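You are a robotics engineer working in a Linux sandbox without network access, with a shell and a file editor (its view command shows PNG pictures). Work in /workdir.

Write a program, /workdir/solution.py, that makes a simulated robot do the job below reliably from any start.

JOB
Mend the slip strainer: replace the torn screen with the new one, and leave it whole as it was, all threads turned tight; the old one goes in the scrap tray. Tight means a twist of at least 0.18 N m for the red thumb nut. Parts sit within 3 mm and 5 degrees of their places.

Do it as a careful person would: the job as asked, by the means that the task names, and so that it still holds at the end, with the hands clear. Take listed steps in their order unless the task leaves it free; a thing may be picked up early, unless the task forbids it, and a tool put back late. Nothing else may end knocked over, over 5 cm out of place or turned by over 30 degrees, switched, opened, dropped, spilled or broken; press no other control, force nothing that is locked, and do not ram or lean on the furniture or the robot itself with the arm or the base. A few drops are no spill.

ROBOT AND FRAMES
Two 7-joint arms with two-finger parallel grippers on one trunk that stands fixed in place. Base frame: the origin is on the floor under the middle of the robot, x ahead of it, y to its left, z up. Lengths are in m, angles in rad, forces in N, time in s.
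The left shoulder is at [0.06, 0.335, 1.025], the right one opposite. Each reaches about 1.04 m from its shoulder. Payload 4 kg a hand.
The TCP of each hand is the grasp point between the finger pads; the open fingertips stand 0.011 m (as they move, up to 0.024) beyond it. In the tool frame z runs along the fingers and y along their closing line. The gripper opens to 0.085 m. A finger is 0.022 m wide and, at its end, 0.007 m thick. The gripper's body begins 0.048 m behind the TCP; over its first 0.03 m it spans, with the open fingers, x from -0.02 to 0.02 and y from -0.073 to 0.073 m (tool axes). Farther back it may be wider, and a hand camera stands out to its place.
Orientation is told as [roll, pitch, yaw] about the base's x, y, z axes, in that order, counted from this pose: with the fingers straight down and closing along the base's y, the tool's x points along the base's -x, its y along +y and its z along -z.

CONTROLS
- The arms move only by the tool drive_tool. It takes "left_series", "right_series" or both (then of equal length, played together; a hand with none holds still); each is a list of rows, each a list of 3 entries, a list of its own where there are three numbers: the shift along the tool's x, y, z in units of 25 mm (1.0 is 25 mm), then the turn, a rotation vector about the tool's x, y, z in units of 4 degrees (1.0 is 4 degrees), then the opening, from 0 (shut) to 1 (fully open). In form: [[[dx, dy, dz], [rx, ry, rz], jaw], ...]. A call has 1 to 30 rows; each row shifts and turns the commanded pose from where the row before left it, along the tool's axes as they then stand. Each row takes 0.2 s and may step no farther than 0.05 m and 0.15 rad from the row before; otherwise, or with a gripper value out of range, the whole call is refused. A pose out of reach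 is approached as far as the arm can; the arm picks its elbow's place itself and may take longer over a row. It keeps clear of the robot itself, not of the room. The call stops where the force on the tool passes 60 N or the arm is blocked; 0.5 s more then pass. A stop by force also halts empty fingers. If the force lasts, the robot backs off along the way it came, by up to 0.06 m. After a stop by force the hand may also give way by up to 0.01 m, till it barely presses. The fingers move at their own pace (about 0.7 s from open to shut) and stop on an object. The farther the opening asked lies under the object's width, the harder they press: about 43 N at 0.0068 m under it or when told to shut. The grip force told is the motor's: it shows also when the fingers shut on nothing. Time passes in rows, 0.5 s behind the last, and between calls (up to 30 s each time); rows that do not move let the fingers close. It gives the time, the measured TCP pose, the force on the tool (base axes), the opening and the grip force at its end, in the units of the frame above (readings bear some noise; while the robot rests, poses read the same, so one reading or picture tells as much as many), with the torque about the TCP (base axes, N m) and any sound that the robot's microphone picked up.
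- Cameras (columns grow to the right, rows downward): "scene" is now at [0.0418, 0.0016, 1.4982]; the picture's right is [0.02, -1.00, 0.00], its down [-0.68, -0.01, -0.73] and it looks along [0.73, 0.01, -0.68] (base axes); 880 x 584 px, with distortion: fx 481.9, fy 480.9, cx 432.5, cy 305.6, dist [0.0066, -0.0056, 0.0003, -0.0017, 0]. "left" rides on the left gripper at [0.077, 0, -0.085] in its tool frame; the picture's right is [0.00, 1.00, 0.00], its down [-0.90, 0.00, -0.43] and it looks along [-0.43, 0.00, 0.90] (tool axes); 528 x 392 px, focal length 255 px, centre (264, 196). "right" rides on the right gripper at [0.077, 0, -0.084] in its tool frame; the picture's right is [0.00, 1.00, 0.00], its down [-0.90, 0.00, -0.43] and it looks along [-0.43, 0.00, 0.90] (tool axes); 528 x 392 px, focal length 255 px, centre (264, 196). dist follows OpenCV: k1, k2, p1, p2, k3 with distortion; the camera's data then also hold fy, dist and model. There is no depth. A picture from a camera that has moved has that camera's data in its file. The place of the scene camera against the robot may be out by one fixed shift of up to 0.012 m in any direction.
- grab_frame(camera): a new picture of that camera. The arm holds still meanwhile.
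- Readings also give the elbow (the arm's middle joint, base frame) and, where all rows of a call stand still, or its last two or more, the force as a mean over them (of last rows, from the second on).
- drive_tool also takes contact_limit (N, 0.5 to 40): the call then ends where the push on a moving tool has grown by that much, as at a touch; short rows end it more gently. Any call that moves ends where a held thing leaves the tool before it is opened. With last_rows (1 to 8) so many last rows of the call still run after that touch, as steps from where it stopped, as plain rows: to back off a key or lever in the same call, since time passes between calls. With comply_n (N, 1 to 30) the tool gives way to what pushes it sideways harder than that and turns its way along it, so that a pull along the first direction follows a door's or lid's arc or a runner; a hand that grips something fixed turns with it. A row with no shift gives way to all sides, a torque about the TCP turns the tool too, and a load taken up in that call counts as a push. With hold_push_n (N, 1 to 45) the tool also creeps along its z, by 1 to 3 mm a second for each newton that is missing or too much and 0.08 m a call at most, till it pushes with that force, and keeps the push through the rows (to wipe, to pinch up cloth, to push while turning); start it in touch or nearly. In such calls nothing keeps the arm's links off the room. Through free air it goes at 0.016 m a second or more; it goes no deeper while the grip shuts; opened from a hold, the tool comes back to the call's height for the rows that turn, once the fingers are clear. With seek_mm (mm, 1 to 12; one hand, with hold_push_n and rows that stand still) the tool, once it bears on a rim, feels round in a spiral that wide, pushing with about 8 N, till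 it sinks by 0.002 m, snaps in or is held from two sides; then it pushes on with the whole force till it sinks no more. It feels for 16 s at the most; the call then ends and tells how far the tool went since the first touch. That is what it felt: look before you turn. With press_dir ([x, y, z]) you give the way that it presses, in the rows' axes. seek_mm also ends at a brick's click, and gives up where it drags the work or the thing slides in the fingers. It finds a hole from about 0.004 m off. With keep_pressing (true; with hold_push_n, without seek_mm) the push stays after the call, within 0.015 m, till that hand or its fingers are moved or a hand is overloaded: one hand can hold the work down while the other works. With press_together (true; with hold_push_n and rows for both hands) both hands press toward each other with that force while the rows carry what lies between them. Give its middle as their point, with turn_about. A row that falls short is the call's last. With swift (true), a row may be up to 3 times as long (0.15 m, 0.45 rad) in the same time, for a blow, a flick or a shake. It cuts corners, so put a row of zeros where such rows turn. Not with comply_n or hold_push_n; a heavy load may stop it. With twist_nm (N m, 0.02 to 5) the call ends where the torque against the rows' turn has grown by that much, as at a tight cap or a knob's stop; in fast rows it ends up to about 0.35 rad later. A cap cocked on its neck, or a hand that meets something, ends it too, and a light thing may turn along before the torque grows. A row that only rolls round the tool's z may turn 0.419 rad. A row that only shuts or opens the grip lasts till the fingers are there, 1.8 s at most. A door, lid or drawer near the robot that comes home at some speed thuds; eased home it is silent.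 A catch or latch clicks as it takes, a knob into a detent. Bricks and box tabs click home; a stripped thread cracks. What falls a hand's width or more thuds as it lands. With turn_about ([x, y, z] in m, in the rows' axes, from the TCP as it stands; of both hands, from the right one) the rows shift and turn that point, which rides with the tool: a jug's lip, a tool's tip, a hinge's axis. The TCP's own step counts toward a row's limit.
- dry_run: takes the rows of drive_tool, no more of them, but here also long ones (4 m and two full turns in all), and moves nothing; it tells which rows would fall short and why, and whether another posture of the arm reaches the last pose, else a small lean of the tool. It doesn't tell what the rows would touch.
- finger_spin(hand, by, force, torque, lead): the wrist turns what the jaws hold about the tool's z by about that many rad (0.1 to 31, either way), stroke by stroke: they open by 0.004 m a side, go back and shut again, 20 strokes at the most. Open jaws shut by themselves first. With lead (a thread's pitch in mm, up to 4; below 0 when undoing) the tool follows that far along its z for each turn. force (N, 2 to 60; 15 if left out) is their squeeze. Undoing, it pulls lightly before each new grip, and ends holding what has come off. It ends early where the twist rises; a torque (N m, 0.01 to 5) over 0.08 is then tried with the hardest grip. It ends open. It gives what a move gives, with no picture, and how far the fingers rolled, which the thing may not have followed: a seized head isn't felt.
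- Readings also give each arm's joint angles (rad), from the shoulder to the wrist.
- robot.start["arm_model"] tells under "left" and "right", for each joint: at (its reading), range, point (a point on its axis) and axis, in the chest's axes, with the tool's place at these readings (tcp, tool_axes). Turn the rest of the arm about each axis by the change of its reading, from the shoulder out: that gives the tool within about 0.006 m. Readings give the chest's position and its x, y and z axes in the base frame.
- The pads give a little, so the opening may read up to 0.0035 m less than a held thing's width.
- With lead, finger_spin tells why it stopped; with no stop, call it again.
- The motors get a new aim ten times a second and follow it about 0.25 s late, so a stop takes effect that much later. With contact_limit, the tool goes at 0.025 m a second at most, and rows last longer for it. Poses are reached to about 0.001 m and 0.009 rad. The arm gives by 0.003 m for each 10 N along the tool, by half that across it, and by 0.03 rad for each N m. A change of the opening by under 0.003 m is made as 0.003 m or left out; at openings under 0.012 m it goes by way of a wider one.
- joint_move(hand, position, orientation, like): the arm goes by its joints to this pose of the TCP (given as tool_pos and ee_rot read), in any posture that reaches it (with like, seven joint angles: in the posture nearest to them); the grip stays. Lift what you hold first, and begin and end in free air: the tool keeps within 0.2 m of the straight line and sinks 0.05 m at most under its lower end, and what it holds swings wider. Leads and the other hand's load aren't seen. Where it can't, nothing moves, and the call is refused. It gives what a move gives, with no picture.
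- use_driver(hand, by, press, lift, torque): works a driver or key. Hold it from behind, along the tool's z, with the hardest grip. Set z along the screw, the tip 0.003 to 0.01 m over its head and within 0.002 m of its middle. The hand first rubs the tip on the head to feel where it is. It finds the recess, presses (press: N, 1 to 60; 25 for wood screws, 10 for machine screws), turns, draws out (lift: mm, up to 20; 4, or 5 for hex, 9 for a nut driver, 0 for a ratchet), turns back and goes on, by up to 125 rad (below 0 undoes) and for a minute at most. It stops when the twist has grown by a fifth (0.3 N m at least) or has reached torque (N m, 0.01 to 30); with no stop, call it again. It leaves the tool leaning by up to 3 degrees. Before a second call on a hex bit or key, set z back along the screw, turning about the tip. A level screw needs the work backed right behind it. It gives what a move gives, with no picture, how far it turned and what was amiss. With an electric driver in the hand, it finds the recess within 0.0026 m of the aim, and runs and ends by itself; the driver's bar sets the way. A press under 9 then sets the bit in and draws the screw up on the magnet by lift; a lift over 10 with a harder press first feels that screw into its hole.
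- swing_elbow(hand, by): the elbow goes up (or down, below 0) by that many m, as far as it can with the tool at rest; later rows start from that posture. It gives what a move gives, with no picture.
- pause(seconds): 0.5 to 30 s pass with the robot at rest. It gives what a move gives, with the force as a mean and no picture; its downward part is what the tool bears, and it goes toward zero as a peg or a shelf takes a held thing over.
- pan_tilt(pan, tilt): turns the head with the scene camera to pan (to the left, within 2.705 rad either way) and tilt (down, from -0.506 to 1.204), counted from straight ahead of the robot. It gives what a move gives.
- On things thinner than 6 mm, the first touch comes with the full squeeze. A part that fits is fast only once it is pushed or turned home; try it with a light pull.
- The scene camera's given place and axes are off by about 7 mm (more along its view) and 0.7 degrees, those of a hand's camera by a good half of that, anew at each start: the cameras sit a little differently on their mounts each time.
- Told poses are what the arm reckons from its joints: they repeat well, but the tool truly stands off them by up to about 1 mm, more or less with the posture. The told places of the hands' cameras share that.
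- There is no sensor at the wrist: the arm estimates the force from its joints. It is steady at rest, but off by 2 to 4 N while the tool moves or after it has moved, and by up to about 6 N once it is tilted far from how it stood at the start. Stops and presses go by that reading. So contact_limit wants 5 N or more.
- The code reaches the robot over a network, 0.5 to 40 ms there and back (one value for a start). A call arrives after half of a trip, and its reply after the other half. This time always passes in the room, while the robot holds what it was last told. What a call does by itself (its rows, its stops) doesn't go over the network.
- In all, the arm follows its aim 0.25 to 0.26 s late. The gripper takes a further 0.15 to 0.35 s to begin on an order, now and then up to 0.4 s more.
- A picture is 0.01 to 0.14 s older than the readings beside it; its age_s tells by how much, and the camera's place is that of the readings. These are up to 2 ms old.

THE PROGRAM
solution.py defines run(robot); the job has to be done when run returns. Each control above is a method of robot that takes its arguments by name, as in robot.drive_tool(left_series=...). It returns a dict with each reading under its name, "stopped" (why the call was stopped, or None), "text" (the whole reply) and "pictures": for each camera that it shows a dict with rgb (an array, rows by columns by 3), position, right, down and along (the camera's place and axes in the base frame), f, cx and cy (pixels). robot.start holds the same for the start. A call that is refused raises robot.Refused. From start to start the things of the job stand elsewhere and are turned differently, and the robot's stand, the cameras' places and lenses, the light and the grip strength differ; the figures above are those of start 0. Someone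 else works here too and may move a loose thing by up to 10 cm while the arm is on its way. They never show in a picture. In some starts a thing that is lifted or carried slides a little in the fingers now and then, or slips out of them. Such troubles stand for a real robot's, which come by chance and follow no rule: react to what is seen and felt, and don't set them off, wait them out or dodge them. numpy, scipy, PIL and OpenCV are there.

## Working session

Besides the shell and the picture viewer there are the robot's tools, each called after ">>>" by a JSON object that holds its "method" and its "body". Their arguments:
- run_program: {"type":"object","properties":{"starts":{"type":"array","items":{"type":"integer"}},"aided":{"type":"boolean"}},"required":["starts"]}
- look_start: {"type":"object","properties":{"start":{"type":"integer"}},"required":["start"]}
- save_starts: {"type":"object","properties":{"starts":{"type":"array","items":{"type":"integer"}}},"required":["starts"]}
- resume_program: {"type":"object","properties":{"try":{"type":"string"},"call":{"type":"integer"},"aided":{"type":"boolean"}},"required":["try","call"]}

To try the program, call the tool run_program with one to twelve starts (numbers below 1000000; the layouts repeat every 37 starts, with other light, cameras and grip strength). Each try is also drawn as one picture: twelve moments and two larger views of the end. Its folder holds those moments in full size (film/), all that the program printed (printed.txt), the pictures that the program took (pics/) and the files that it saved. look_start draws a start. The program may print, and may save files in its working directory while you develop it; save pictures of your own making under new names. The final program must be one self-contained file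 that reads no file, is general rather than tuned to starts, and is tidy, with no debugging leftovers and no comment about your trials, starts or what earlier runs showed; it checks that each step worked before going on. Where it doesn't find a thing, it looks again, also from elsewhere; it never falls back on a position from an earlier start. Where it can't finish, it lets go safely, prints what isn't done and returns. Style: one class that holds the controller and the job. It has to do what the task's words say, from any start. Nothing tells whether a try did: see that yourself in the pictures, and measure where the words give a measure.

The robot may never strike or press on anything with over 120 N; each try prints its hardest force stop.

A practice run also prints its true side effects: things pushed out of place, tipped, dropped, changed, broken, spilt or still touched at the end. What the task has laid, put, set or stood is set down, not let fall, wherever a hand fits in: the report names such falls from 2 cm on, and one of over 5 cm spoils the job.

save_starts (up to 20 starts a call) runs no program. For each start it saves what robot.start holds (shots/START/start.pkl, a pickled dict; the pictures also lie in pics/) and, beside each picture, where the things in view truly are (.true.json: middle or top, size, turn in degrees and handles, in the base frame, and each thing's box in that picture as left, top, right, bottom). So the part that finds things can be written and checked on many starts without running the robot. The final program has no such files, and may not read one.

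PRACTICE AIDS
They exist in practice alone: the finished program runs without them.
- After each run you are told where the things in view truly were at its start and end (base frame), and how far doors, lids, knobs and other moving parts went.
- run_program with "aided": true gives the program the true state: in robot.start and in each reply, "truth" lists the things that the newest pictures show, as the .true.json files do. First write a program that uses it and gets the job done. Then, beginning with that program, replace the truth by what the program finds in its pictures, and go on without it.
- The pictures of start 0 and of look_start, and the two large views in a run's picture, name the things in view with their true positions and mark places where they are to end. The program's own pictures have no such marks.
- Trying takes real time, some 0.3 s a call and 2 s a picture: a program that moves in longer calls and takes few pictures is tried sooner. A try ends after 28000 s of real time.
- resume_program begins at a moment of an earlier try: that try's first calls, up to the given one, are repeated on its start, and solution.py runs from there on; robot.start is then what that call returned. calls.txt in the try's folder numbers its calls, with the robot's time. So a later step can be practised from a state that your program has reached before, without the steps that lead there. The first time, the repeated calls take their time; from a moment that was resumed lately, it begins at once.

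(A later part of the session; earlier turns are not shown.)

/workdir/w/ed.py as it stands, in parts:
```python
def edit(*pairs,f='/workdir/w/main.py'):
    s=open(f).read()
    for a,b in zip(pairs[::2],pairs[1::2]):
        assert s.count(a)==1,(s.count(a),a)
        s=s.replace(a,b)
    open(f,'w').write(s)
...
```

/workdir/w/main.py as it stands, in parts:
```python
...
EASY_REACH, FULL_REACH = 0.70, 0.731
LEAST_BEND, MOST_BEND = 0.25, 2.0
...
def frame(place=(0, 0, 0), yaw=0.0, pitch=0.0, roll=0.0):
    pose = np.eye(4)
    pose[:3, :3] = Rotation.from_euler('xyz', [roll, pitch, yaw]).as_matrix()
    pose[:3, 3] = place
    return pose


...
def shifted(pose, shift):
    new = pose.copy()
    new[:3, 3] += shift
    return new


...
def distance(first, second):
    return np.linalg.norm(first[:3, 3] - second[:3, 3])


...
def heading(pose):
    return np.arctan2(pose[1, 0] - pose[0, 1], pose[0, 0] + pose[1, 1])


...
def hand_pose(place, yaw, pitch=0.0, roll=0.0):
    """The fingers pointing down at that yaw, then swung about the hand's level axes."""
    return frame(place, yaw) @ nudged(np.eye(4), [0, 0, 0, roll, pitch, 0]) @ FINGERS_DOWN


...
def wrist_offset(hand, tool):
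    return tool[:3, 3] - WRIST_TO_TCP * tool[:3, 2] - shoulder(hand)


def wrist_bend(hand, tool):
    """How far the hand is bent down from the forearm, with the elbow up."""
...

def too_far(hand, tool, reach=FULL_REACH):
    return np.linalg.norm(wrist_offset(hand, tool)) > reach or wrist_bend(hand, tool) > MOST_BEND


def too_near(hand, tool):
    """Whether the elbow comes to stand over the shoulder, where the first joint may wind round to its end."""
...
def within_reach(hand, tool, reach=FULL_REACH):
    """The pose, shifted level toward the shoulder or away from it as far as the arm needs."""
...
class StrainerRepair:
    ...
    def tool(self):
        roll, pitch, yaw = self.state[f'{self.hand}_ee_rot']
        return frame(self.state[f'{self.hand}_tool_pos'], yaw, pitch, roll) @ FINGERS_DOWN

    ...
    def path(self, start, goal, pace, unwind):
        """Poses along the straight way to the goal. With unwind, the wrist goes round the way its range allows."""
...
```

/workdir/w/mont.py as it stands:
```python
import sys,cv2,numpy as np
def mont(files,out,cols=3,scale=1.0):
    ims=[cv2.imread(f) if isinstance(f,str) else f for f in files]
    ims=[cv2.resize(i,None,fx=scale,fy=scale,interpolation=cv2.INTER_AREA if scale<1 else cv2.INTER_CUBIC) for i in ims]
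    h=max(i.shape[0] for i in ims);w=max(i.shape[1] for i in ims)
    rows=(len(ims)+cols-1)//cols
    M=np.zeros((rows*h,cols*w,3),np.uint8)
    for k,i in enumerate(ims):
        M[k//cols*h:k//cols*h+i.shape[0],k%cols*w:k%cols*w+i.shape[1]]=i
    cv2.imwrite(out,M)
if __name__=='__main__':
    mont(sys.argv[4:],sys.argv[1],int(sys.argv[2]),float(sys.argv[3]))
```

```bash
cd /workdir && sed -n 1180,1470p w/main.py; cat w/hook.py w/drops.py w/build.sh w/ed.py
```

```text
        self.mounts[hand] = self.mounts[hand] @ fit(views, pieces, (5, 4, 3, 2, 2), MOUNT_SIGMA[hand])
        if not (pieces[0].good and pieces[1].good):
            raise RuntimeError(f'the views of the {hand} hand do not agree')
        self.move_stand(pieces[0].pose)
        return views

    def align(self, overview):
        """Corrects the scene camera so that it sees the strainer where the hands saw it."""
        strainer = assembly(self.stand, self.mounted)
        found = self.search([overview], strainer, self.stand.pose, (0.06, 0.06))
        if found:
            before = overview.pose
            overview.pose = shifted(before, (self.stand.pose - found.pose)[:3, 3])
            fit([overview], [guess(strainer, self.stand.pose, [0] * 6)], (3, 2, 2), MOUNT_SIGMA['scene'])
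            self.mounts['scene'] = np.linalg.inv(before) @ overview.pose

    def search(self, views, part, around, extent):
        """The best fit of the part, standing at the height of that pose within the extent around it, or None."""
        views = self.without_twin(views, part)
        step = np.clip(4 * distance(views[-1].pose, around) / views[-1].focal[0], 0.003, 0.007)
        shifts = np.stack(np.meshgrid(steps(extent[0], step), steps(extent[1], step), [0.0]), -1).reshape(-1, 3)
        yaws = steps(part.symmetry / 2, np.pi / 12 if part in self.nuts else np.pi / 36)[:-1] if part.symmetry else [0]
        poses = scan(views[-1], part, [frame(around[:3, 3], heading(around) + yaw) for yaw in yaws], shifts, step)
        return best_fit(views, [guess(part, pose, [0.01, 0.01, 0, 0, 0, 0.15]) for pose in poses], (10, 6, 4, 3, 2, 2))

    def standing(self, part, place, yaw=0.0):
        """The part's pose when it stands upright at that place, on the table or on the tray's floor."""
        in_tray = part is not self.tray and np.abs(apply(np.linalg.inv(self.tray.pose), [*place, TABLE])).max() < 0.08
        return frame([*place, TABLE + TRAY_FLOOR * in_tray + part.foot], yaw)

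    def without_twin(self, views, part):
        """The views with the other nut blanked out, where a nut is sought."""
        twins = [apply(nut.pose, nut.solids[0]) for nut in self.nuts if part in self.nuts and nut is not part]
        return [masked(view, twins) for view in views]

    def move_stand(self, pose):
        """Takes over a new pose of the stand for it and for what is mounted on it."""
        for part in self.mounted:
            part.pose = pose @ (part.seat if part.pose is None else np.linalg.inv(self.stand.pose) @ part.pose)
        self.stand.pose = pose

    def track_stand(self, views):
        """Refines the stand's pose, and seeks it further off if these views speak against it."""
        found = guess(self.stand, self.stand.pose, [0.002, 0.002, 0, 0, 0, 0.01])
        fit(views, [found], (6, 4, 3, 2, 2))
        if found.agreement < 0.85:
            other = self.search(views[-1:], self.stand, self.stand.pose, (0.13, 0.13))
            if other and other.merit > 1.3 * found.merit:
                found = other
        if found.good:
            self.move_stand(twin_nearest(found.pose, self.stand.pose, np.pi))
        return found.good

    def track(self, part, view):
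        """Finds the part in a view, at or near where it was. Returns whether it is there."""
        if part is self.stand or part in self.mounted:
            seen = self.track_stand([view])
            if part is self.stand:
                return seen
        level = self.standing(part, part.pose[:2, 3], heading(part.pose))
        if distance(part.pose, level) < 0.004 and lean(part.pose) < 0.1:
            rivals = [best_fit([view], [guess(part, level, [0.005, 0.005, 0, 0, 0, 0.1])], (8, 5, 3, 2, 2)),
                      self.search([view], part, level, (0.13, 0.13))]
        else:
            poses = [part.pose]
            if part.seat is not None and distance(part.pose, self.seat(part)) < 0.05:
                poses.append(twin_nearest(self.seat(part), part.pose, 0.0 if part in self.nuts else part.symmetry))
            sigma = [0.003, 0.003, 0.003, 0.03, 0.03, 0.1]
            rivals = [best_fit([view], [guess(part, pose, sigma) for pose in poses], (8, 5, 3, 2, 2))]
        found = likeliest(rivals)
        if found:
            self.note(part, twin_nearest(found.pose, part.pose, part.symmetry))
        return found is not None

    def note(self, part, pose):
        """Takes over a part's measured pose. What was measured near the table, with nothing else about, lies on it."""
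        gap = clearance(part, pose)
        alone = self.terrain(part)[0][cell_of(apply(pose, body_points(part)))].max() < TABLE + 0.001
        part.pose = shifted(pose, -gap * UP * (gap < (0.01 if alone else 0.003)))
        if part in self.mounted and distance(part.pose, self.seat(part)) > 0.02:
            self.mounted.remove(part)
            part.tight = False

    def view_of(self, place, gap, wind=0.0, pitch=0.35):
        """The nearer hand's view of a place from that gap, the hand turned by wind from its outward pose."""
        self.use(self.nearer_hand(place, 0.08))
        aimed = hand_pose(place, azimuth(self.hand, place) + np.pi + wind, pitch)
        self.travel(within_reach(self.hand, aimed @ frame([0.33 * gap - 0.077, 0, 0.085 - 0.94 * gap]), 0.715),
                    FULL_OPENING)
        return self.look()

    def look_at(self, part):
        """Tracks a part in a hand's view from above. Returns whether it is there."""
        return self.track(part, self.view_of(part.pose[:3, 3], 0.25))

    def examine(self, part, place, gap, extent):
        """Views a place from three sides and fits the part within the extent around it, whichever way up it lies.
        Returns whether it is there."""
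        views = [self.view_of(place, gap, *slant) for slant in ((1.4, -0.1), (-1.4, -0.1), (0.0, 0.35))]
        self.track_stand(views)
        found = self.recognise(views, part, place, extent)
        if found:
            self.note(part, found.pose)
        return found is not None

    def recognise(self, views, part, place, extent):
        """The best fit of a part that stands or lies within the extent around the place, or None."""
        def fitted(poses):
            guesses = [guess(part, pose, [0.005] * 3 + [0.15] * 3) for pose in poses]
            best_fit(views, guesses, (8, 6, 4, 3, 2, 2))
            return sorted(guesses, key=lambda item: -item.merit)

        views = self.without_twin(views, part)
        known = [part.pose] if part.pose is not None and np.linalg.norm(part.pose[:3, 3] - place) < 0.01 else []
        fallen = fitted(known + tumble(views, part, place, extent)) if part.marks else []
        if part in self.nuts:
            turns = [frame(yaw=np.pi / 8)] + [frame(0.0054 * UP, yaw, roll=np.pi) for yaw in (0, np.pi / 8)]
            fallen += fitted([item.pose @ other for item in fallen[:3] for other in turns])
        rivals = [(item.merit, item) for item in fallen if item.good and clearance(part, item.pose) > -0.003]
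        if upright := self.search(views, part, self.standing(part, place[:2]), (extent, extent)):
            rivals.append((1.15 * upright.merit, upright))
        return max(rivals, key=lambda rival: rival[0], default=(0, None))[1]

    def find(self, part):
        """Looks for a part around where it was last, then all over the table, and then at it from close by."""
        places = [(x, y) for y in (0.05, -0.2, 0.3, -0.42) for x in (0.6, 0.8)]
        if part.pose is not None:
            places = [part.pose[:2, 3]] + sorted(places, key=lambda place: np.linalg.norm(place - part.pose[:2, 3]))
        for place in places:
            if self.examine(part, np.array([*place, TABLE + 0.04]), 0.34, 0.17):
                if self.examine(part, part.pose[:3, 3], 0.18 + np.abs(body_points(part)).max(), 0.03):
                    return
        raise RuntimeError(f'the {part.name} is nowhere to be seen')

    def watch_load(self):
        """Measures how the held part lies in the fingers now, and returns the view."""
        part, tool = self.load, self.tool()
        view = self.look()
        sigma = [0.005, 0.001, 0.005, 0.03, 0.15, 0.3 if part in self.nuts else 0.05]
        expected = tool @ self.hold
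        pads = tool @ frame([0, 0, 0.012])
        swings = [pads @ frame(pitch=angle) @ np.linalg.inv(pads) @ expected for angle in steps(0.8, 0.08)]
        slides = np.stack(np.meshgrid(steps(0.015, 0.003), [0.0], steps(0.015, 0.003)), -1).reshape(-1, 3)
        poses = [expected] + scan(view, part, swings, slides @ tool[:3, :3].T, 0.002)
        found = likeliest(best_fit([view], [guess(part, pose, sigma, tool[:3, :3]) for pose in rivals], spans)
                          for rivals, spans in (([expected], (3, 2, 2)), (poses, (14, 10, 7, 5, 3, 2, 2))))
        if found:
            self.hold = np.linalg.inv(tool) @ twin_nearest(found.pose, expected, part.symmetry)
        part.pose = tool @ self.hold
        return view

    # Moving

    def call(self, control, **arguments):
        reply = getattr(self.robot, control)(**arguments)
        self.state.update(reply)
        return reply

    def tool(self):
        roll, pitch, yaw = self.state[f'{self.hand}_ee_rot']
        return frame(self.state[f'{self.hand}_tool_pos'], yaw, pitch, roll) @ FINGERS_DOWN

    def width(self):
        return max(self.state[f'{self.hand}_grip_width'], 0.0)

    def winding(self):
        return self.state[f'{self.hand}_joint angles'][6]

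    def row(self, step=np.eye(4)):
        """A row for drive_tool that makes this step in the tool's frame, at the opening last asked for."""
        return [(step[:3, 3] / 0.025).tolist(), (Rotation.from_matrix(step[:3, :3]).as_rotvec(degrees=True) / 4).tolist(),
                min(self.opening[self.hand] / FULL_OPENING, 1.0)]

    def use(self, hand):
        """Makes this the working hand; the other one waits out of the way."""
        if self.hand not in (None, hand):
            self.park()
        self.hand = hand

    def park(self):
        self.travel(waiting_pose(self.hand))

    def unwind_shoulder(self):
        """Changes from a posture with the shoulder turned round backward, in which it would soon reach its end."""
        joints, place, angles = (list(self.state[f'{self.hand}_{key}']) for key in ('joint angles', 'tool_pos', 'ee_rot'))
        if joints[1] < 0:
            with suppress(self.robot.Refused):
                self.call('joint_move', hand=self.hand, position=place, orientation=angles,
                          like=[0, 0.3, 0, 1.5, 0, 1.5, joints[6]])

    def drive(self, rows, **options):
        """Plays the rows and returns why they stopped early, if they did. Notices the loss of a held part."""
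        stop = None
        for first in range(0, len(rows), 30):
            stop = self.call('drive_tool', **{f'{self.hand}_series': rows[first:first + 30]}, **options)['stopped']
            if self.load and self.width() < self.load.width[0]:
                part, self.load = self.load, None
                part.pose = self.tool() @ self.hold
                raise InterruptedError(f'the {part.name} slipped out of the fingers')
            if stop:
                break
        return stop

    def grip(self, opening):
        self.opening[self.hand] = opening
        self.drive([self.row()] * 5)

    def path(self, start, goal, pace, unwind):
        """Poses along the straight way to the goal. With unwind, the wrist goes round the way its range allows."""
        hand = self.hand
        first = hand_angles(start, middle_yaw(hand, start[:3, 3]) - SIDES[hand] * self.winding())
        last = hand_angles(goal, middle_yaw(hand, goal[:3, 3]) if unwind else first[0])
        count = int(np.ceil(max(distance(start, goal) / pace, np.linalg.norm(last - first) / min(5 * pace, 0.13), 1)))
        return [within_reach(hand, hand_pose(start[:3, 3] + (goal - start)[:3, 3] * k, *(first + (last - first) * k)))
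                for k in np.arange(1, count + 1) / count]

    def move(self, goal, pace=0.025, unwind=False, exact=False, **options):
        """Moves straight to the goal, by pace a row. With options it returns the stop; else it makes sure to arrive."""
        goal = within_reach(self.hand, goal)
        for attempt in range(4):
            poses = [self.tool()] + self.path(self.tool(), goal, pace, unwind and not attempt)
            rows = [self.row(np.linalg.inv(before) @ after) for before, after in pairwise(poses)]
            if options:
                return self.drive(rows, **options)
            stop = self.drive(rows + [self.row()] * 2)
            if stop and 'left the tool' not in stop:
                raise InterruptedError(f'the {self.hand} hand was stopped on its way')
            miss, twist = distance(self.tool(), goal), turn(self.tool(), goal)
            if (miss < 0.0007 and twist < 0.006) or (miss < 0.004 and twist < 0.03 and (attempt or not exact)):
                return None
        raise InterruptedError(f'the {self.hand} hand does not reach its goal')

    def lower(self, goal, strict=True):
        """Goes down to the goal gently. At a touch it stops and, if strict, backs off and gives the attempt up."""
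        start = self.tool()
        if distance(start, goal) > 0.002 and self.move(goal, pace=0.005, contact_limit=8):
            if distance(self.tool(), goal) > 0.003:
                if not strict:
                    return
                self.move(start, pace=0.01)
                raise InterruptedError(f'the {self.hand} hand met something on its way down')
        self.move(goal, exact=True)

    def wind_to(self, angle):
        """Rolls the hand about its own axis until the last joint stands at that angle."""
        roll = SIDES[self.hand] * (angle - self.winding())
        count = int(abs(roll) / 0.15) + 1
        self.drive([self.row(frame(yaw=roll / count))] * count + [self.row()] * 2)

    def swing(self, goal):
        """Goes to a pose in free air that is tilted very differently; the last joint is centred while the hand tilts."""
        self.wind_to(0.0)
        tilted = within_reach(self.hand, goal @ frame(yaw=heading(np.linalg.inv(goal) @ self.tool())), EASY_REACH)
        self.move(tilted)
        self.wind_to(wrap(self.winding() + SIDES[self.hand] * heading(np.linalg.inv(tilted) @ goal)))

    def travel(self, goal, opening=None):
        """Goes to the goal, or as near above it as is safe, in level legs that clear everything. A load is kept low."""
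        heights, gripper = self.terrain(self.load)[1], gripper_points(max(opening or 0, self.width()))

        def safe_height(pose):
            placed = apply(pose, np.vstack([gripper, apply(self.hold, body_points(self.load))]) if self.load else gripper)
            return pose[2, 3] + (heights[cell_of(placed)] - placed[:, 2]).max() + 0.015

        def climb(pose, level):
            if self.load and level < self.tool()[2, 3] - 0.01:
                self.watch_load()
            level = max(level, safe_height(pose))
            if abs(level - self.tool()[2, 3]) > 0.003:
                self.move(at_height(pose, level), pace=0.015)

        way = [self.tool()] + self.path(self.tool(), goal, 0.02, True)
        needs = np.array([safe_height(pose) for pose in way])
        needs[[0, -1]] = np.maximum(needs[[0, -1]], [way[0][2, 3], goal[2, 3]])
        crest, cuts = np.flatnonzero(needs > needs.max() - 0.06), [0, len(way) - 1]
        if self.load:
            for k, end in ((max(crest[0] - 1, 0), way[0]), (min(crest[-1] + 1, cuts[1]), goal)):
                cuts += [k] if np.linalg.norm((way[k] - end)[:2, 3]) > 0.05 else []
        for first, last in pairwise(sorted(cuts)):
            climb(self.tool(), needs[first:last + 1].max())
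            self.opening[self.hand] = opening or self.opening[self.hand]
            self.move(at_height(way[last], self.tool()[2, 3]), unwind=True)
        climb(goal, goal[2, 3])


def run(robot):
    StrainerRepair(robot).run()


# ---------------------------------------------------------------- development logging
import pickle, time, traceback
_LOG = open('log.txt', 'w'); _PICS = []
np.set_printoptions(suppress=True, precision=4, linewidth=200)
_S = Record(n=0, depth=0, truth=None, job=None, cpu=0.0)


def _log(*a):
    print('  ' * _S.depth + ' '.join(str(x) for x in a), file=_LOG, flush=True)


def _p(pose):
    if pose is None:
        return 'None'
    return '[%.4f %.4f %.4f y%.0f l%.1f]' % (*pose[:3, 3], np.degrees(heading(pose)), np.degrees(lean(pose)))


def _err(part):
    if not _S.truth or part.pose is None:
        return ''
    name = {'first thumb nut': 'red thumb', 'second thumb nut': 'red thumb', 'scrap tray': 'mend scrap'}.get(part.name, part.name)
    off = {'brush bridge': -0.015, 'strainer stand': 0.071, 'scrap tray': 0.004}.get(part.name, 0)
    mine = apply(part.pose, [0, 0, off])
    ts = [t for t in _S.truth if t['name'].startswith(name)]
    if not ts:
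        return 'err ?'
    t = min(ts, key=lambda t: np.linalg.norm(np.array(t.get('centre', t.get('top'))) - mine))
    s = part.symmetry or 1e-9
    return 'ERR %s yaw %.1f tilt %s' % (np.round((mine - t.get('centre', t.get('top'))) * 1000, 1).tolist(),
                                        np.degrees((heading(part.pose) - np.radians(t['yaw']) + s / 2) % s - s / 2), t.get('tilt'))


def _call(self, control, **kw):
    _S.n += 1
    if control == 'drive_tool' and self.load and _S.fuse is not None and 'contact_limit' not in kw:
        rows = kw[self.hand + '_series']
        if _S.fuse < len(rows):
            k = _S.fuse
            jaw = (self.width() + 0.012) / FULL_OPENING
            rows = [[r[0], r[1], jaw if i >= k else r[2]] for i, r in enumerate(rows[:min(k + 5, 22)])]
            rows += [[[0, 0, 0], [0, 0, 0], jaw]] * 3 + [self.row()] * 5
            kw[self.hand + '_series'] = rows
            _S.fuse = None
            _log('DROP', self.load.name)
        else:
            _S.fuse -= len(rows)
    try:
        r = getattr(self.robot, control)(**kw)
    except Exception as e:
        _log('#%d' % _S.n, control, 'REFUSED', e)
        raise
    self.state.update(r)
    if control == 'grab_frame':
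        cam = kw['camera']
        t = r.get('truth')
        _S.truth = t['things'] if isinstance(t, dict) else t
        pic = dict(r['pictures'][cam])
        pic['rgb'] = cv2.imencode('.jpg', pic['rgb'], [1, 93])[1]
        _PICS.append(dict(n=_S.n, cam=cam, pic=pic, truth=_S.truth, hand=self.hand, mount=self.mounts[cam].copy(), hold=self.hold,
                          load=self.load and self.load.name, poses={p.name: p.pose for p in self.parts}, after={},
                          state={k: v for k, v in self.state.items() if k.startswith(('left_', 'right_', 'time'))}))
        _log('#%d look %s (pic %d)' % (_S.n, cam, len(_PICS) - 1))
    else:
        h = self.hand
        rows = kw.get(h + '_series', ())
        opts = {k: v for k, v in kw.items() if not k.endswith('series') and k not in ('hand', 'press_dir')}
        extra = [l for l in r['text'].split('\n') if l.startswith(('heard', 'fingers rolled', 'strokes', 'note', 'went', 'row', 'fell'))]
        _log('#%d %s %s%s %s t %.0f' % (_S.n, control[:6], h[0], len(rows) or '', opts or '', r['time_s']), np.array(r[h + '_tool_pos']),
             np.round(r[h + '_ee_rot'], 2), 'F', np.round(r[h + '_ft_force'], 0), 'w %.4f' % r[h + '_grip_width'],
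             'j7 %.2f' % r[h + '_joint angles'][6], r['stopped'] or '', '; '.join(extra))
    return r


StrainerRepair.call = _call


def _wrap(name, after=None, quiet=False):
    inner = getattr(StrainerRepair, name)

    def outer(self, *a, **k):
        if not quiet:
            _log('>', name, *[x.name if hasattr(x, 'name') else x for x in a if isinstance(x, str) or hasattr(x, 'name')])
            _S.depth += 1
        t = time.process_time()
        try:
            r = inner(self, *a, **k)
        except BaseException as e:
            _log('!!', name, type(e).__name__, e)
            raise
        finally:
            _S.depth -= not quiet
        if after:
            _log('=', name, after(self, r, *a), '(%.1fs)' % (time.process_time() - t))
            if _PICS:
                _PICS[-1]['after'] = {p.name: p.pose for p in self.parts}
        return r
    setattr(StrainerRepair, name, outer)


for _n in ('advance', 'pick', 'place', 'find', 'inspect', 'withdraw', 'park', 'look_at', 'hand_over'):
    if hasattr(StrainerRepair, _n):
        _wrap(_n)
_wrap('survey', lambda s, r: ' | '.join('%s %s %s' % (p.name, _p(p.pose), _err(p)) for p in (s.stand, s.new, s.tray)))
_wrap('close_in', lambda s, r, *a: r)
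_wrap('set_down', lambda s, r, *a: r)
_wrap('tighten', lambda s, r, *a: r)
_wrap('run_down', lambda s, r, *a: r)
_wrap('straddle', lambda s, r, p, *a: '%s %s %s' % (r, _p(p.pose), _err(p)))
_wrap('calibrate', lambda s, r, h, *a: '%s %s mount %s' % (_p(s.stand.pose), _err(s.stand), s.mounts[h][:3, 3]))
_wrap('track', lambda s, r, p, *a: '%s %s %s %s' % (p.name, r, _p(p.pose), _err(p)), True)
_wrap('track_stand', lambda s, r, *a: '%s %s %s' % (r, _p(s.stand.pose), _err(s.stand)), True)
_wrap('watch_load', lambda s, r, *a: '%s %s hold %s' % (_p(s.load.pose), _err(s.load), s.hold[:3, 3]), True)
_wrap('plan', lambda s, r, p, d: '%s %s %s' % (p.name, d, r and '%s lean %.2f %s' % (r.hand, lean(r.grasp @ FINGERS_DOWN), _p(r.goal))), True)
_wrap('choose_goal', lambda s, r, p, d, *a: '%s %s' % (d, _p(r)), True)
_wrap('plan_righting', lambda s, r, p: r and '%s lean %.2f' % (r.hand, lean(r.grasp @ FINGERS_DOWN)), True)
_wrap('examine', lambda s, r, p, *a: '%s %s %s %s' % (p.name, r, _p(p.pose), _err(p)))
_inner_rec = StrainerRepair.recognise


def _rec(self, views, part, place, extent):
    _PICS[-1]['examine'] = dict(part=part.name, place=place, extent=extent, count=len(views))
    return _inner_rec(self, views, part, place, extent)


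StrainerRepair.recognise = _rec
DROPS = None
_S.fuse, _S.rng, _S.armed = None, None, False
_inner_place, _DROPPED = StrainerRepair.place, set()


def _place(self, part, destination):
    key = part.name, self.new in self.mounted
    if DROPS and key not in _DROPPED and _S.rng.random() < DROPS.get(part.name.split()[-1], 0):
        _S.fuse = int(_S.rng.integers(6, 40))
    _DROPPED.add(key)
    try:
        return _inner_place(self, part, destination)
    finally:
        _S.fuse = None


StrainerRepair.place = _place
_best_fit = best_fit


def best_fit(views, guesses, spans):
    r = _best_fit(views, guesses, spans)
    if guesses:
        b = max(guesses, key=lambda g: g.merit)
        _log('. fit', b.part.name, 'n%d seen %.2f agr %.2f' % (len(guesses), b.seen, b.agreement), '' if r else 'NONE')
    return r


def run(robot):
    job = StrainerRepair(robot)
    _S.rng = np.random.default_rng(int(robot.start['pictures']['scene']['rgb'].sum()) % 100000)
    try:
        (globals().get('experiment') or StrainerRepair.run)(job)
    except BaseException:
        _log(traceback.format_exc())
        print(traceback.format_exc()[-600:])
    finally:
        pickle.dump(_PICS, open('log.pkl', 'wb'))
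        pickle.dump(dict(ceiling=job.ceiling), open('map.pkl', 'wb'))
        print('calls', _S.n, 'time %.0f' % job.state['time_s'], 'cpu %.0f' % time.process_time())
DROPS = {'nut': 0.35, 'bridge': 0.5, 'screen': 0.7}
#!/bin/bash
cd /workdir
if [ "$1" = final ]; then cp w/main.py solution.py; else cat w/main.py w/hook.py > solution.py; [ -n "$1" ] && cat "$1" >> solution.py; fi
python3 -c "import solution" && rm -f log.txt && echo built
def edit(*pairs,f='/workdir/w/main.py'):
    s=open(f).read()
    for a,b in zip(pairs[::2],pairs[1::2]):
        assert s.count(a)==1,(s.count(a),a)
        s=s.replace(a,b)
    open(f,'w').write(s)
def between(a,b,new,f='/workdir/w/main.py'):
    s=open(f).read(); assert s.count(a)==1,(s.count(a),a)
    i=s.index(a); j=s.index(b,i+len(a)); open(f,'w').write(s[:i]+new+s[j:])
```

```bash
cd /workdir && cat w/t14.py; echo ------; cat w/t19.py; echo ------; cat w/t15.py; echo -----; cat w/exp2.py; echo -----; cat w/exp4.py; echo ----; cat w/sum.py; ls runs | tail -30; nproc
```

```text
import glob,time
from rv import *
def cases(pat):
    for d in sorted(glob.glob('runs/'+pat)):
        L=load(d[5:])
        for k,e in enumerate(L):
            if 'examine' in e: yield d[5:],k,L,e
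def per_feature(views,g):
    out=[]
    for line in g.part.features:
        f=t=0
        for v in views:
            p,n=outline(v,g.pose,line)
            if len(p):
                o,w=find_edges(v,project(v,apply(g.pose,p)),n,line.colour,2); f+=(w*(abs(o)<1.3)).sum(); t+=len(p)
        out.append('%.2f'%(f/t) if t else '-')
    return ' '.join(out)
def truth_of(es,part,pose):
    name={'first thumb nut':'red thumb','second thumb nut':'red thumb'}.get(part.name,part.name)
    off={'brush bridge':-0.015}.get(part.name,0); mine=apply(pose,[0,0,off])
    ts=[t for e in es for t in e['truth'] or [] if t['name'].startswith(name)]
    if not ts: return None,None
    t=min(ts,key=lambda t:np.linalg.norm(np.array(t['centre'])-mine)); return np.linalg.norm(np.array(t['centre'])-mine)*1000,t['tilt']
if __name__=='__main__':
  ims=[]; only=[int(a) for a in sys.argv[2:]]
  for n,(d,k,L,e) in enumerate(cases(sys.argv[1])):
    if only and n not in only: continue
    x=e['examine']; j=job(e); part=next(p for p in j.parts if p.name==x['part']); es=L[k-x['count']+1:k+1]; views=[view(a) for a in es]
    g=j.recognise(views,part,x['place'],x['extent'])
    if g:
        err,tilt=truth_of(es,part,g.pose)
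        print(n,d,k,part.name[:6],x['extent'],'seen %.2f agr %.2f lean %.0f | err %s tilt %s |'%(g.seen,g.agreement,np.degrees(lean(g.pose)),err and round(err,1),tilt),per_feature(views,g)[:30])
    else: print(n,d,k,part.name[:6],x['extent'],'none')
    if only: ims+=[draw(v,[(part,g.pose)] if g else [],1) for v in views]
  if ims: mont(ims,'w/a.png',3)
------
from t14 import *
for d,k in (('020_start1034',95),('020_start1034',32),('020_start1028',45),('020_start1028',48),('020_start1028',20),('020_start1032',19),('020_start1032',144)):
    L=load(d); e=L[k]; x=e['examine']; j=job(e); part=next(p for p in j.parts if p.name==x['part']); es=L[k-2:k+1]
    views=j.without_twin([view(a) for a in es],part)
    t=[t for t in e['truth'] if t['name'].startswith('red thumb') and t['tilt']>100][0]; P=np.array(t['centre'])
    print(d,k,'truth',P,t['tilt'],'place',x['place'],x['extent'],'twin',[n.pose[:3,3] for n in j.nuts if n is not part])
    poses=tumble(views,part,x['place'],x['extent'])
    for p in poses[:14]:
        dd=np.linalg.norm(p[:3,3]-P)*1000
        if dd<25:
            s='   d %.0f lean %.0f'%(dd,np.degrees(lean(p)))
            for spans in ((8,6,4,3,2,2),(4,3,2,2)):
                g=guess(part,p,[0.005]*3+[0.15]*3); fit(views,[g],spans)
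                s+=' -> d %.1f lean %.0f seen %.2f agr %.2f'%(np.linalg.norm(g.pose[:3,3]-P)*1000,np.degrees(lean(g.pose)),g.seen,g.agreement)
            print(s)
    g=guess(part,frame(P,0,0,np.pi),[0.005]*3+[0.15]*3); fit(views,[g],(4,3,2,2)); print('   from truth: d %.1f lean %.0f seen %.2f agr %.2f'%(np.linalg.norm(g.pose[:3,3]-P)*1000,np.degrees(lean(g.pose)),g.seen,g.agreement),per_feature(views,g))
------
from t14 import *
ims=[]
for n,(d,k,L,e) in enumerate(cases(sys.argv[1])):
    if str(n) not in sys.argv[2:]: continue
    x=e['examine']; j=job(e); part=next(p for p in j.parts if p.name==x['part']); es=L[k-x['count']+1:k+1]; views=[view(a) for a in es]
    best=j.recognise(views,part,x['place'],x['extent'])
    print(n,best.seen,best.agreement,per_feature(views,best),truth_of(es,part,best.pose))
    for v in views:
        c=project(v,best.pose[:3,3][None])[0].astype(int); s=5; r=32
        a=draw(v,[(part,best.pose)],s); b=draw(v,[],s); y=draw(v,[],s,base=np.dstack([v.maps['yellow'],v.maps['wood'],v.maps['red']])*255)
        sl=(slice(max(c[1]-r,0)*s,(c[1]+r)*s),slice(max(c[0]-r,0)*s,(c[0]+r)*s))
        ims+=[a[sl],b[sl],y[sl]]
mont(ims,'w/a.png',6)
-----


def toss(j, part, spot, height, tilt):
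    """dev: pick the part, hold it tilted over the spot and let it fall"""
    j.pick(part, 'table')
    j.move(shifted(j.tool(), 0.03 * UP), pace=0.01)
    place = np.array([*spot, TABLE + 0.3])
    wind = -SIDES[j.hand] * 1.3
    goal = hand_pose(place, azimuth(j.hand, place) + np.pi + wind, tilt[0], tilt[1])
    j.travel(goal)
    low = apply(j.tool() @ j.hold, body_points(part))[:, 2].min()
    j.travel(shifted(j.tool(), (TABLE + height - low) * UP))
    part.pose = j.tool() @ j.hold
    _log('TOSS', part.name, _p(part.pose))
    j.load = None
    j.grip(0.07)


def tidy(j, part):
    for _ in range(5):
        try:
            if j.load is None:
                j.find(part)
                if j.has_arrived(part, 'table'):
                    return
            j.advance(part, 'table')
            if j.has_arrived(part, 'table'):
                return
        except InterruptedError as e:
            print('again', e)
    raise RuntimeError('not tidied')


def open_spot(j, part):
    free = j.bare_table().astype(np.uint8)
    for o in j.parts:
        if o is not part:
            free[footprint(apply(o.pose, np.vstack(o.solids))) > 0] = 0
    room = cv2.distanceTransform(free, cv2.DIST_L2, 5) * CELL
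    inside = cv2.distanceTransform(footprint(CELLS[j.bare_table()]), cv2.DIST_L2, 5) * CELL
    ok = np.min([np.linalg.norm(CELLS - shoulder(h)[:2], axis=2) for h in [j.nearer_hand(part.pose[:3, 3])]], axis=0) < 0.62
    score = (room + 0.3 * np.minimum(inside, 0.2)) * ok
    return CELLS.reshape(-1, 2)[score.argmax()]


def experiment(j):
    j.survey()
    j.advance(j.nuts[0], 'table')
    nut = j.nuts[0]
    for k in range(5):
        try:
            toss(j, nut, open_spot(j, nut), _S.rng.uniform(0.04, 0.06), (_S.rng.uniform(0.7, 1.0), 0))
        except InterruptedError as e:
            print('toss', e)
        tidy(j, nut)
    j.withdraw()
-----


def toss(j, part, spot, height, tilt):
    """dev: pick the part, hold it tilted over the spot and let it fall"""
    j.pick(part, 'table')
    j.move(shifted(j.tool(), 0.03 * UP), pace=0.01)
    place = np.array([*spot, TABLE + 0.3])
    wind = -SIDES[j.hand] * 1.3
    goal = hand_pose(place, azimuth(j.hand, place) + np.pi + wind, tilt[0], tilt[1])
    j.travel(goal)
    low = apply(j.tool() @ j.hold, body_points(part))[:, 2].min()
    j.travel(shifted(j.tool(), (TABLE + height - low) * UP))
    part.pose = j.tool() @ j.hold
    _log('TOSS', part.name, _p(part.pose))
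    j.load = None
    j.grip(0.07)


def tidy(j, part):
    for _ in range(5):
        try:
            if j.load is None:
                j.find(part)
                if j.has_arrived(part, 'table'):
                    return
            j.advance(part, 'table')
            if j.has_arrived(part, 'table'):
                return
        except InterruptedError as e:
            print('again', e)
    raise RuntimeError('not tidied')


def open_spot(j, part):
    free = j.bare_table().astype(np.uint8)
    for o in j.parts:
        if o is not part:
            free[footprint(apply(o.pose, np.vstack(o.solids))) > 0] = 0
    room = cv2.distanceTransform(free, cv2.DIST_L2, 5) * CELL
    inside = cv2.distanceTransform(footprint(CELLS[j.bare_table()]), cv2.DIST_L2, 5) * CELL
    ok = np.min([np.linalg.norm(CELLS - shoulder(h)[:2], axis=2) for h in [j.nearer_hand(part.pose[:3, 3])]], axis=0) < 0.62
    score = (room + 0.3 * np.minimum(inside, 0.2)) * ok
    return CELLS.reshape(-1, 2)[score.argmax()]


def experiment(j):
    j.survey()
    j.advance(j.nuts[0], 'table')
    nut = j.nuts[0]
    for k in range(5):
        try:
            toss(j, nut, open_spot(j, nut), _S.rng.uniform(0.04, 0.06), (_S.rng.uniform(0.7, 1.0), 0))
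        except InterruptedError as e:
            print('toss', e)
        tidy(j, nut)
    j.withdraw()


def experiment(j):
    j.survey()
    for p in j.nuts + [j.bridge]:
        j.advance(p, 'table')
    for k in range(4):
        try:
            toss(j, j.bridge, open_spot(j, j.bridge), _S.rng.uniform(0.03, 0.08), (_S.rng.uniform(0.4, 0.9), _S.rng.uniform(-0.5, 0.5)))
        except InterruptedError as e:
            print('toss', e)
        tidy(j, j.bridge)
    j.withdraw()
----
import sys,re,glob,numpy as np,collections
pat=sys.argv[1]; lim=float(sys.argv[2]) if len(sys.argv)>2 else 3.5
st=collections.defaultdict(list)
for f in sorted(glob.glob('runs/%s/log.txt'%pat)):
    pic=None; fits=[]; out=[]; ctx=''
    for l in open(f):
        s=l.strip()
        m=re.search(r'\(pic (\d+)\)',s)
        if m: pic=m[1]; fits=[]
        if s.startswith(('> pick','> place','> straddle','> survey','> inspect')): ctx=s[2:]
        m=re.match(r'\. fit (.*) n(\d+) seen (\S+) agr (\S+)',s)
        if m: fits.append((m[1],float(m[3]),float(m[4])))
        if s.startswith('!!'): out.append('pic %s %s'%(pic,s[:110]))
        if 'heard' in s and 'heard: nothing' not in s: out.append('pic %s %s ... %s'%(pic,s[:30],s[s.index('heard'):][:60]))
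        if 'seek' in s: out.append('pic %s %s SEEK'%(pic,ctx))
        m=re.match(r'= (track_stand|track|watch_load|straddle) (.*?)(ERR (\[.*?\]) yaw (\S+) tilt (\S+)|err \?| \(\d)',s)
        if m:
            e=np.array(eval(m[4])) if m[4] else np.zeros(3)
            key=(m[1],ctx.split()[1].replace('first','nut').replace('second','nut') if len(ctx.split())>1 and m[1]!='track_stand' else '')
            best=max(fits,key=lambda f:f[1]*f[2]**2) if fits and m[1]!='track_stand' else ('',1,1)
            st[key].append((*e,best[1],best[2]))
            if np.linalg.norm(e)>lim or 'False' in m[2] or best[2]<0.72: out.append('pic %s %s: %s %s %s seen %.2f agr %.2f'%(pic,ctx,m[1],'False' if 'False' in m[2] else '',m[4],*best[1:]))
    print(f[5:-8]); 
    for o in out[:int(sys.argv[3]) if len(sys.argv)>3 else 12]: print('   ',o)
for k,v in sorted(st.items()):
    v=np.array(v); print(k,len(v),'med|e|',np.median(abs(v[:,:3]),0),'p95',np.round(np.percentile(abs(v[:,:3]),95,axis=0),1),'seen p5/50',np.round(np.percentile(v[:,3],[5,50]),2),'agr',np.round(np.percentile(v[:,4],[5,50]),2))
016_start1016
016_start1017
016_start1018
016_start1019
016_start1020
016_start1021
016_start1022
016_start1023
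016_start1024
016_start1025
017_start1019
018_start1010
019_start16
019_start18
019_start2
019_start20
019_start27
019_start33
020_start1002
020_start1019
020_start1026
020_start1027
020_start1028
020_start1029
020_start1030
020_start1031
020_start1032
020_start1033
020_start1034
020_start1035
2
```

```bash
cd /workdir && cp w/main.py w/main_v4.py && cd w && python3 - <<'EOF'
from ed import *
edit('''def too_far(hand, tool, reach=FULL_REACH):
    return np.linalg.norm(wrist_offset(hand, tool)) > reach or wrist_bend(hand, tool) > MOST_BEND
''','''def too_far(hand, tool, reach=FULL_REACH):
    """Whether the arm is too short, or so stretched that the wrist cannot bend far enough."""
    span = np.linalg.norm(wrist_offset(hand, tool))
    return span > reach or (span > 0.64 and wrist_bend(hand, tool) > MOST_BEND)
''',
'''        return [within_reach(hand, hand_pose(start[:3, 3] + (goal - start)[:3, 3] * k, *(first + (last - first) * k)))
                for k in np.arange(1, count + 1) / count]
''','''        poses = [start]
        for k in np.arange(1, count + 1) / count:
            pose = within_reach(hand, hand_pose(start[:3, 3] + (goal - start)[:3, 3] * k, *(first + (last - first) * k)))
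            shares = np.linspace(1, 0, int(distance(poses[-1], pose) / 0.04) + 2)[1:]
            poses += [shifted(pose, share * (poses[-1] - pose)[:3, 3]) for share in shares]
        return poses
''',
'''        """Poses along the straight way to the goal. With unwind,''','''        """Poses from the start straight to the goal. With unwind,''',
'''poses = [self.tool()] + self.path(self.tool(), goal, pace, unwind and not attempt)''','''poses = self.path(self.tool(), goal, pace, unwind and not attempt)''',
'''way = [self.tool()] + self.path(self.tool(), goal, 0.02, True)''','''way = self.path(self.tool(), goal, 0.02, True)''',
'''        """The best fit of the part, standing at the height of that pose within the extent around it, or None."""''',
'''        """The best fit of the part, resting like that pose within the extent around it, or None."""''',
'''[frame(around[:3, 3], heading(around) + yaw) for yaw in yaws]''','''[around @ frame(yaw=yaw) for yaw in yaws]''',
)
EOF
cd /workdir; cat w/rv.py; time python3 w/t19.py
```

```text
import sys,pickle,cv2,numpy as np
sys.path.insert(0,'w')
import main as M
from main import *
from mont import mont
np.set_printoptions(suppress=True,precision=4,linewidth=200)
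def load(d):
    L=pickle.load(open('runs/'+d+'/log.pkl','rb'))
    return L
def job(e):
    j=StrainerRepair(Record(start=e['state'])); j.hand=e['hand']; j.hold=e['hold']
    for p in j.parts:
        p.pose=e['poses'][p.name]
        if p.name==e['load']: j.load=p
    return j
def view(e,j=None):
    j=j or job(e); pic=dict(e['pic']); pic['rgb']=cv2.imdecode(pic['rgb'],1)
    return masked(make_view(pic,e['mount']),[apply(j.tool(),s) for s in finger_solids(j.width())] if e['cam'] in SIDES else ())
def tpose(e,part):
    name={'first thumb nut':'red thumb','second thumb nut':'red thumb','scrap tray':'mend scrap'}.get(part.name,part.name)
    off={'brush bridge':-0.015,'strainer stand':0.071,'scrap tray':0.004}.get(part.name,0)
    ts=[t for t in e['truth'] or [] if t['name'].startswith(name)]
    if not ts: return None
    t=min(ts,key=lambda t:np.linalg.norm(np.array(t.get('centre',t.get('top')))-part.pose[:3,3]))
    return frame(np.array(t.get('centre',t.get('top')))-off*UP,np.radians(t['yaw']))
def draw(v,items,s=2,base=None):
    im=cv2.resize(np.ascontiguousarray((v.image if base is None else base)[...,::-1]).astype(np.uint8),None,fx=s,fy=s,interpolation=cv2.INTER_CUBIC)
    for part,pose in items:
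        if pose is None: continue
        for line in part.features:
            pts,nr=outline(v,pose,line)
            if not len(pts): continue
            px=project(v,apply(pose,pts)); off,w=find_edges(v,px,nr,line.colour,2); hit=w*(abs(off)<1.3); cl=sample(v.clear,px)
            for p,h,c in zip(px,hit,cl):
                cv2.circle(im,(int((p[0]+.5)*s),int((p[1]+.5)*s)),1,(0,255,255) if h>.5 else (255,0,255) if c>.5 else (255,0,0),-1)
    return im
020_start1034 95 truth [ 0.602 -0.123  0.748] 180 place [ 0.5975 -0.1227  0.78  ] 0.17 twin [array([0.5793, 0.2904, 0.748 ])]
   from truth: d 0.4 lean 179 seen 0.79 agr 0.98 0.58 - - 0.96 1.00
020_start1034 32 truth [ 0.599 -0.123  0.748] 180 place [ 0.6    -0.1214  0.7527] 0.03 twin [array([0.5793, 0.2904, 0.748 ])]
   d 6 lean 62 -> d 5.2 lean 67 seen 0.44 agr 0.87 -> d 5.3 lean 67 seen 0.44 agr 0.87
   d 9 lean 76 -> d 5.6 lean 67 seen 0.41 agr 0.89 -> d 10.0 lean 82 seen 0.29 agr 0.64
   d 7 lean 69 -> d 5.9 lean 71 seen 0.36 agr 0.76 -> d 4.7 lean 72 seen 0.36 agr 0.86
   d 7 lean 70 -> d 5.9 lean 71 seen 0.38 agr 0.77 -> d 4.7 lean 72 seen 0.35 agr 0.86
   d 16 lean 53 -> d 9.8 lean 61 seen 0.35 agr 0.72 -> d 14.3 lean 55 seen 0.15 agr 0.37
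   d 11 lean 75 -> d 6.1 lean 71 seen 0.37 agr 0.76 -> d 9.8 lean 83 seen 0.27 agr 0.57
   from truth: d 1.3 lean 179 seen 0.88 agr 0.99 0.89 - - 0.82 0.94
020_start1028 45 truth [ 0.557 -0.05   0.748] 180 place [ 0.5668 -0.0222  0.78  ] 0.17 twin [array([0.5761, 0.2096, 0.748 ])]
   from truth: d 0.8 lean 180 seen 0.84 agr 0.99 0.67 - - 1.00 1.00
020_start1028 48 truth [ 0.557 -0.05   0.748] 180 place [0.6  0.05 0.78] 0.17 twin [array([0.5761, 0.2096, 0.748 ])]
   from truth: d 0.7 lean 180 seen 0.65 agr 0.99 0.47 - - 0.68 0.98
020_start1028 20 truth [ 0.569 -0.021  0.752] 159 place [ 0.5681 -0.0218  0.7522] 0.03 twin [array([0.6658, 0.1558, 0.876 ])]
   d 2 lean 161 -> d 1.1 lean 162 seen 0.77 agr 1.00 -> d 1.1 lean 162 seen 0.78 agr 1.00
   d 2 lean 160 -> d 1.1 lean 162 seen 0.78 agr 1.00 -> d 1.1 lean 162 seen 0.78 agr 1.00
   d 2 lean 157 -> d 1.2 lean 161 seen 0.77 agr 1.00 -> d 1.2 lean 162 seen 0.77 agr 1.00
   d 1 lean 154 -> d 1.1 lean 161 seen 0.78 agr 1.00 -> d 1.1 lean 161 seen 0.78 agr 1.00
   d 2 lean 151 -> d 1.2 lean 160 seen 0.77 agr 1.00 -> d 1.2 lean 160 seen 0.78 agr 1.00
   d 3 lean 154 -> d 1.3 lean 161 seen 0.77 agr 1.00 -> d 1.2 lean 161 seen 0.78 agr 1.00
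   from truth: d 1.4 lean 166 seen 0.71 agr 1.00 0.63 - - 0.69 0.98
020_start1032 19 truth [0.611 0.014 0.753] 157 place [0.6136 0.013  0.7504] 0.03 twin [array([0.6848, 0.0225, 0.876 ])]
   d 1 lean 160 -> d 1.0 lean 158 seen 0.82 agr 1.00 -> d 1.0 lean 159 seen 0.81 agr 1.00
   d 1 lean 163 -> d 1.0 lean 159 seen 0.80 agr 1.00 -> d 1.0 lean 160 seen 0.81 agr 1.00
   d 1 lean 153 -> d 0.9 lean 158 seen 0.81 agr 1.00 -> d 0.9 lean 158 seen 0.81 agr 1.00
   d 2 lean 162 -> d 1.0 lean 159 seen 0.80 agr 1.00 -> d 1.0 lean 160 seen 0.80 agr 1.00
   d 2 lean 156 -> d 1.0 lean 158 seen 0.82 agr 1.00 -> d 1.0 lean 158 seen 0.82 agr 1.00
   d 2 lean 158 -> d 1.0 lean 158 seen 0.81 agr 1.00 -> d 1.0 lean 158 seen 0.82 agr 1.00
   from truth: d 1.0 lean 163 seen 0.78 agr 1.00 0.85 - - 0.57 0.94
020_start1032 144 truth [ 0.569 -0.153  0.748] 180 place [ 0.5682 -0.1502  0.78  ] 0.17 twin [array([0.6847, 0.0237, 0.8751])]
   from truth: d 0.7 lean 179 seen 0.90 agr 0.99 0.79 - - 1.00 1.00
real	0m8.789s
user	0m9.433s
sys	0m0.247s
```

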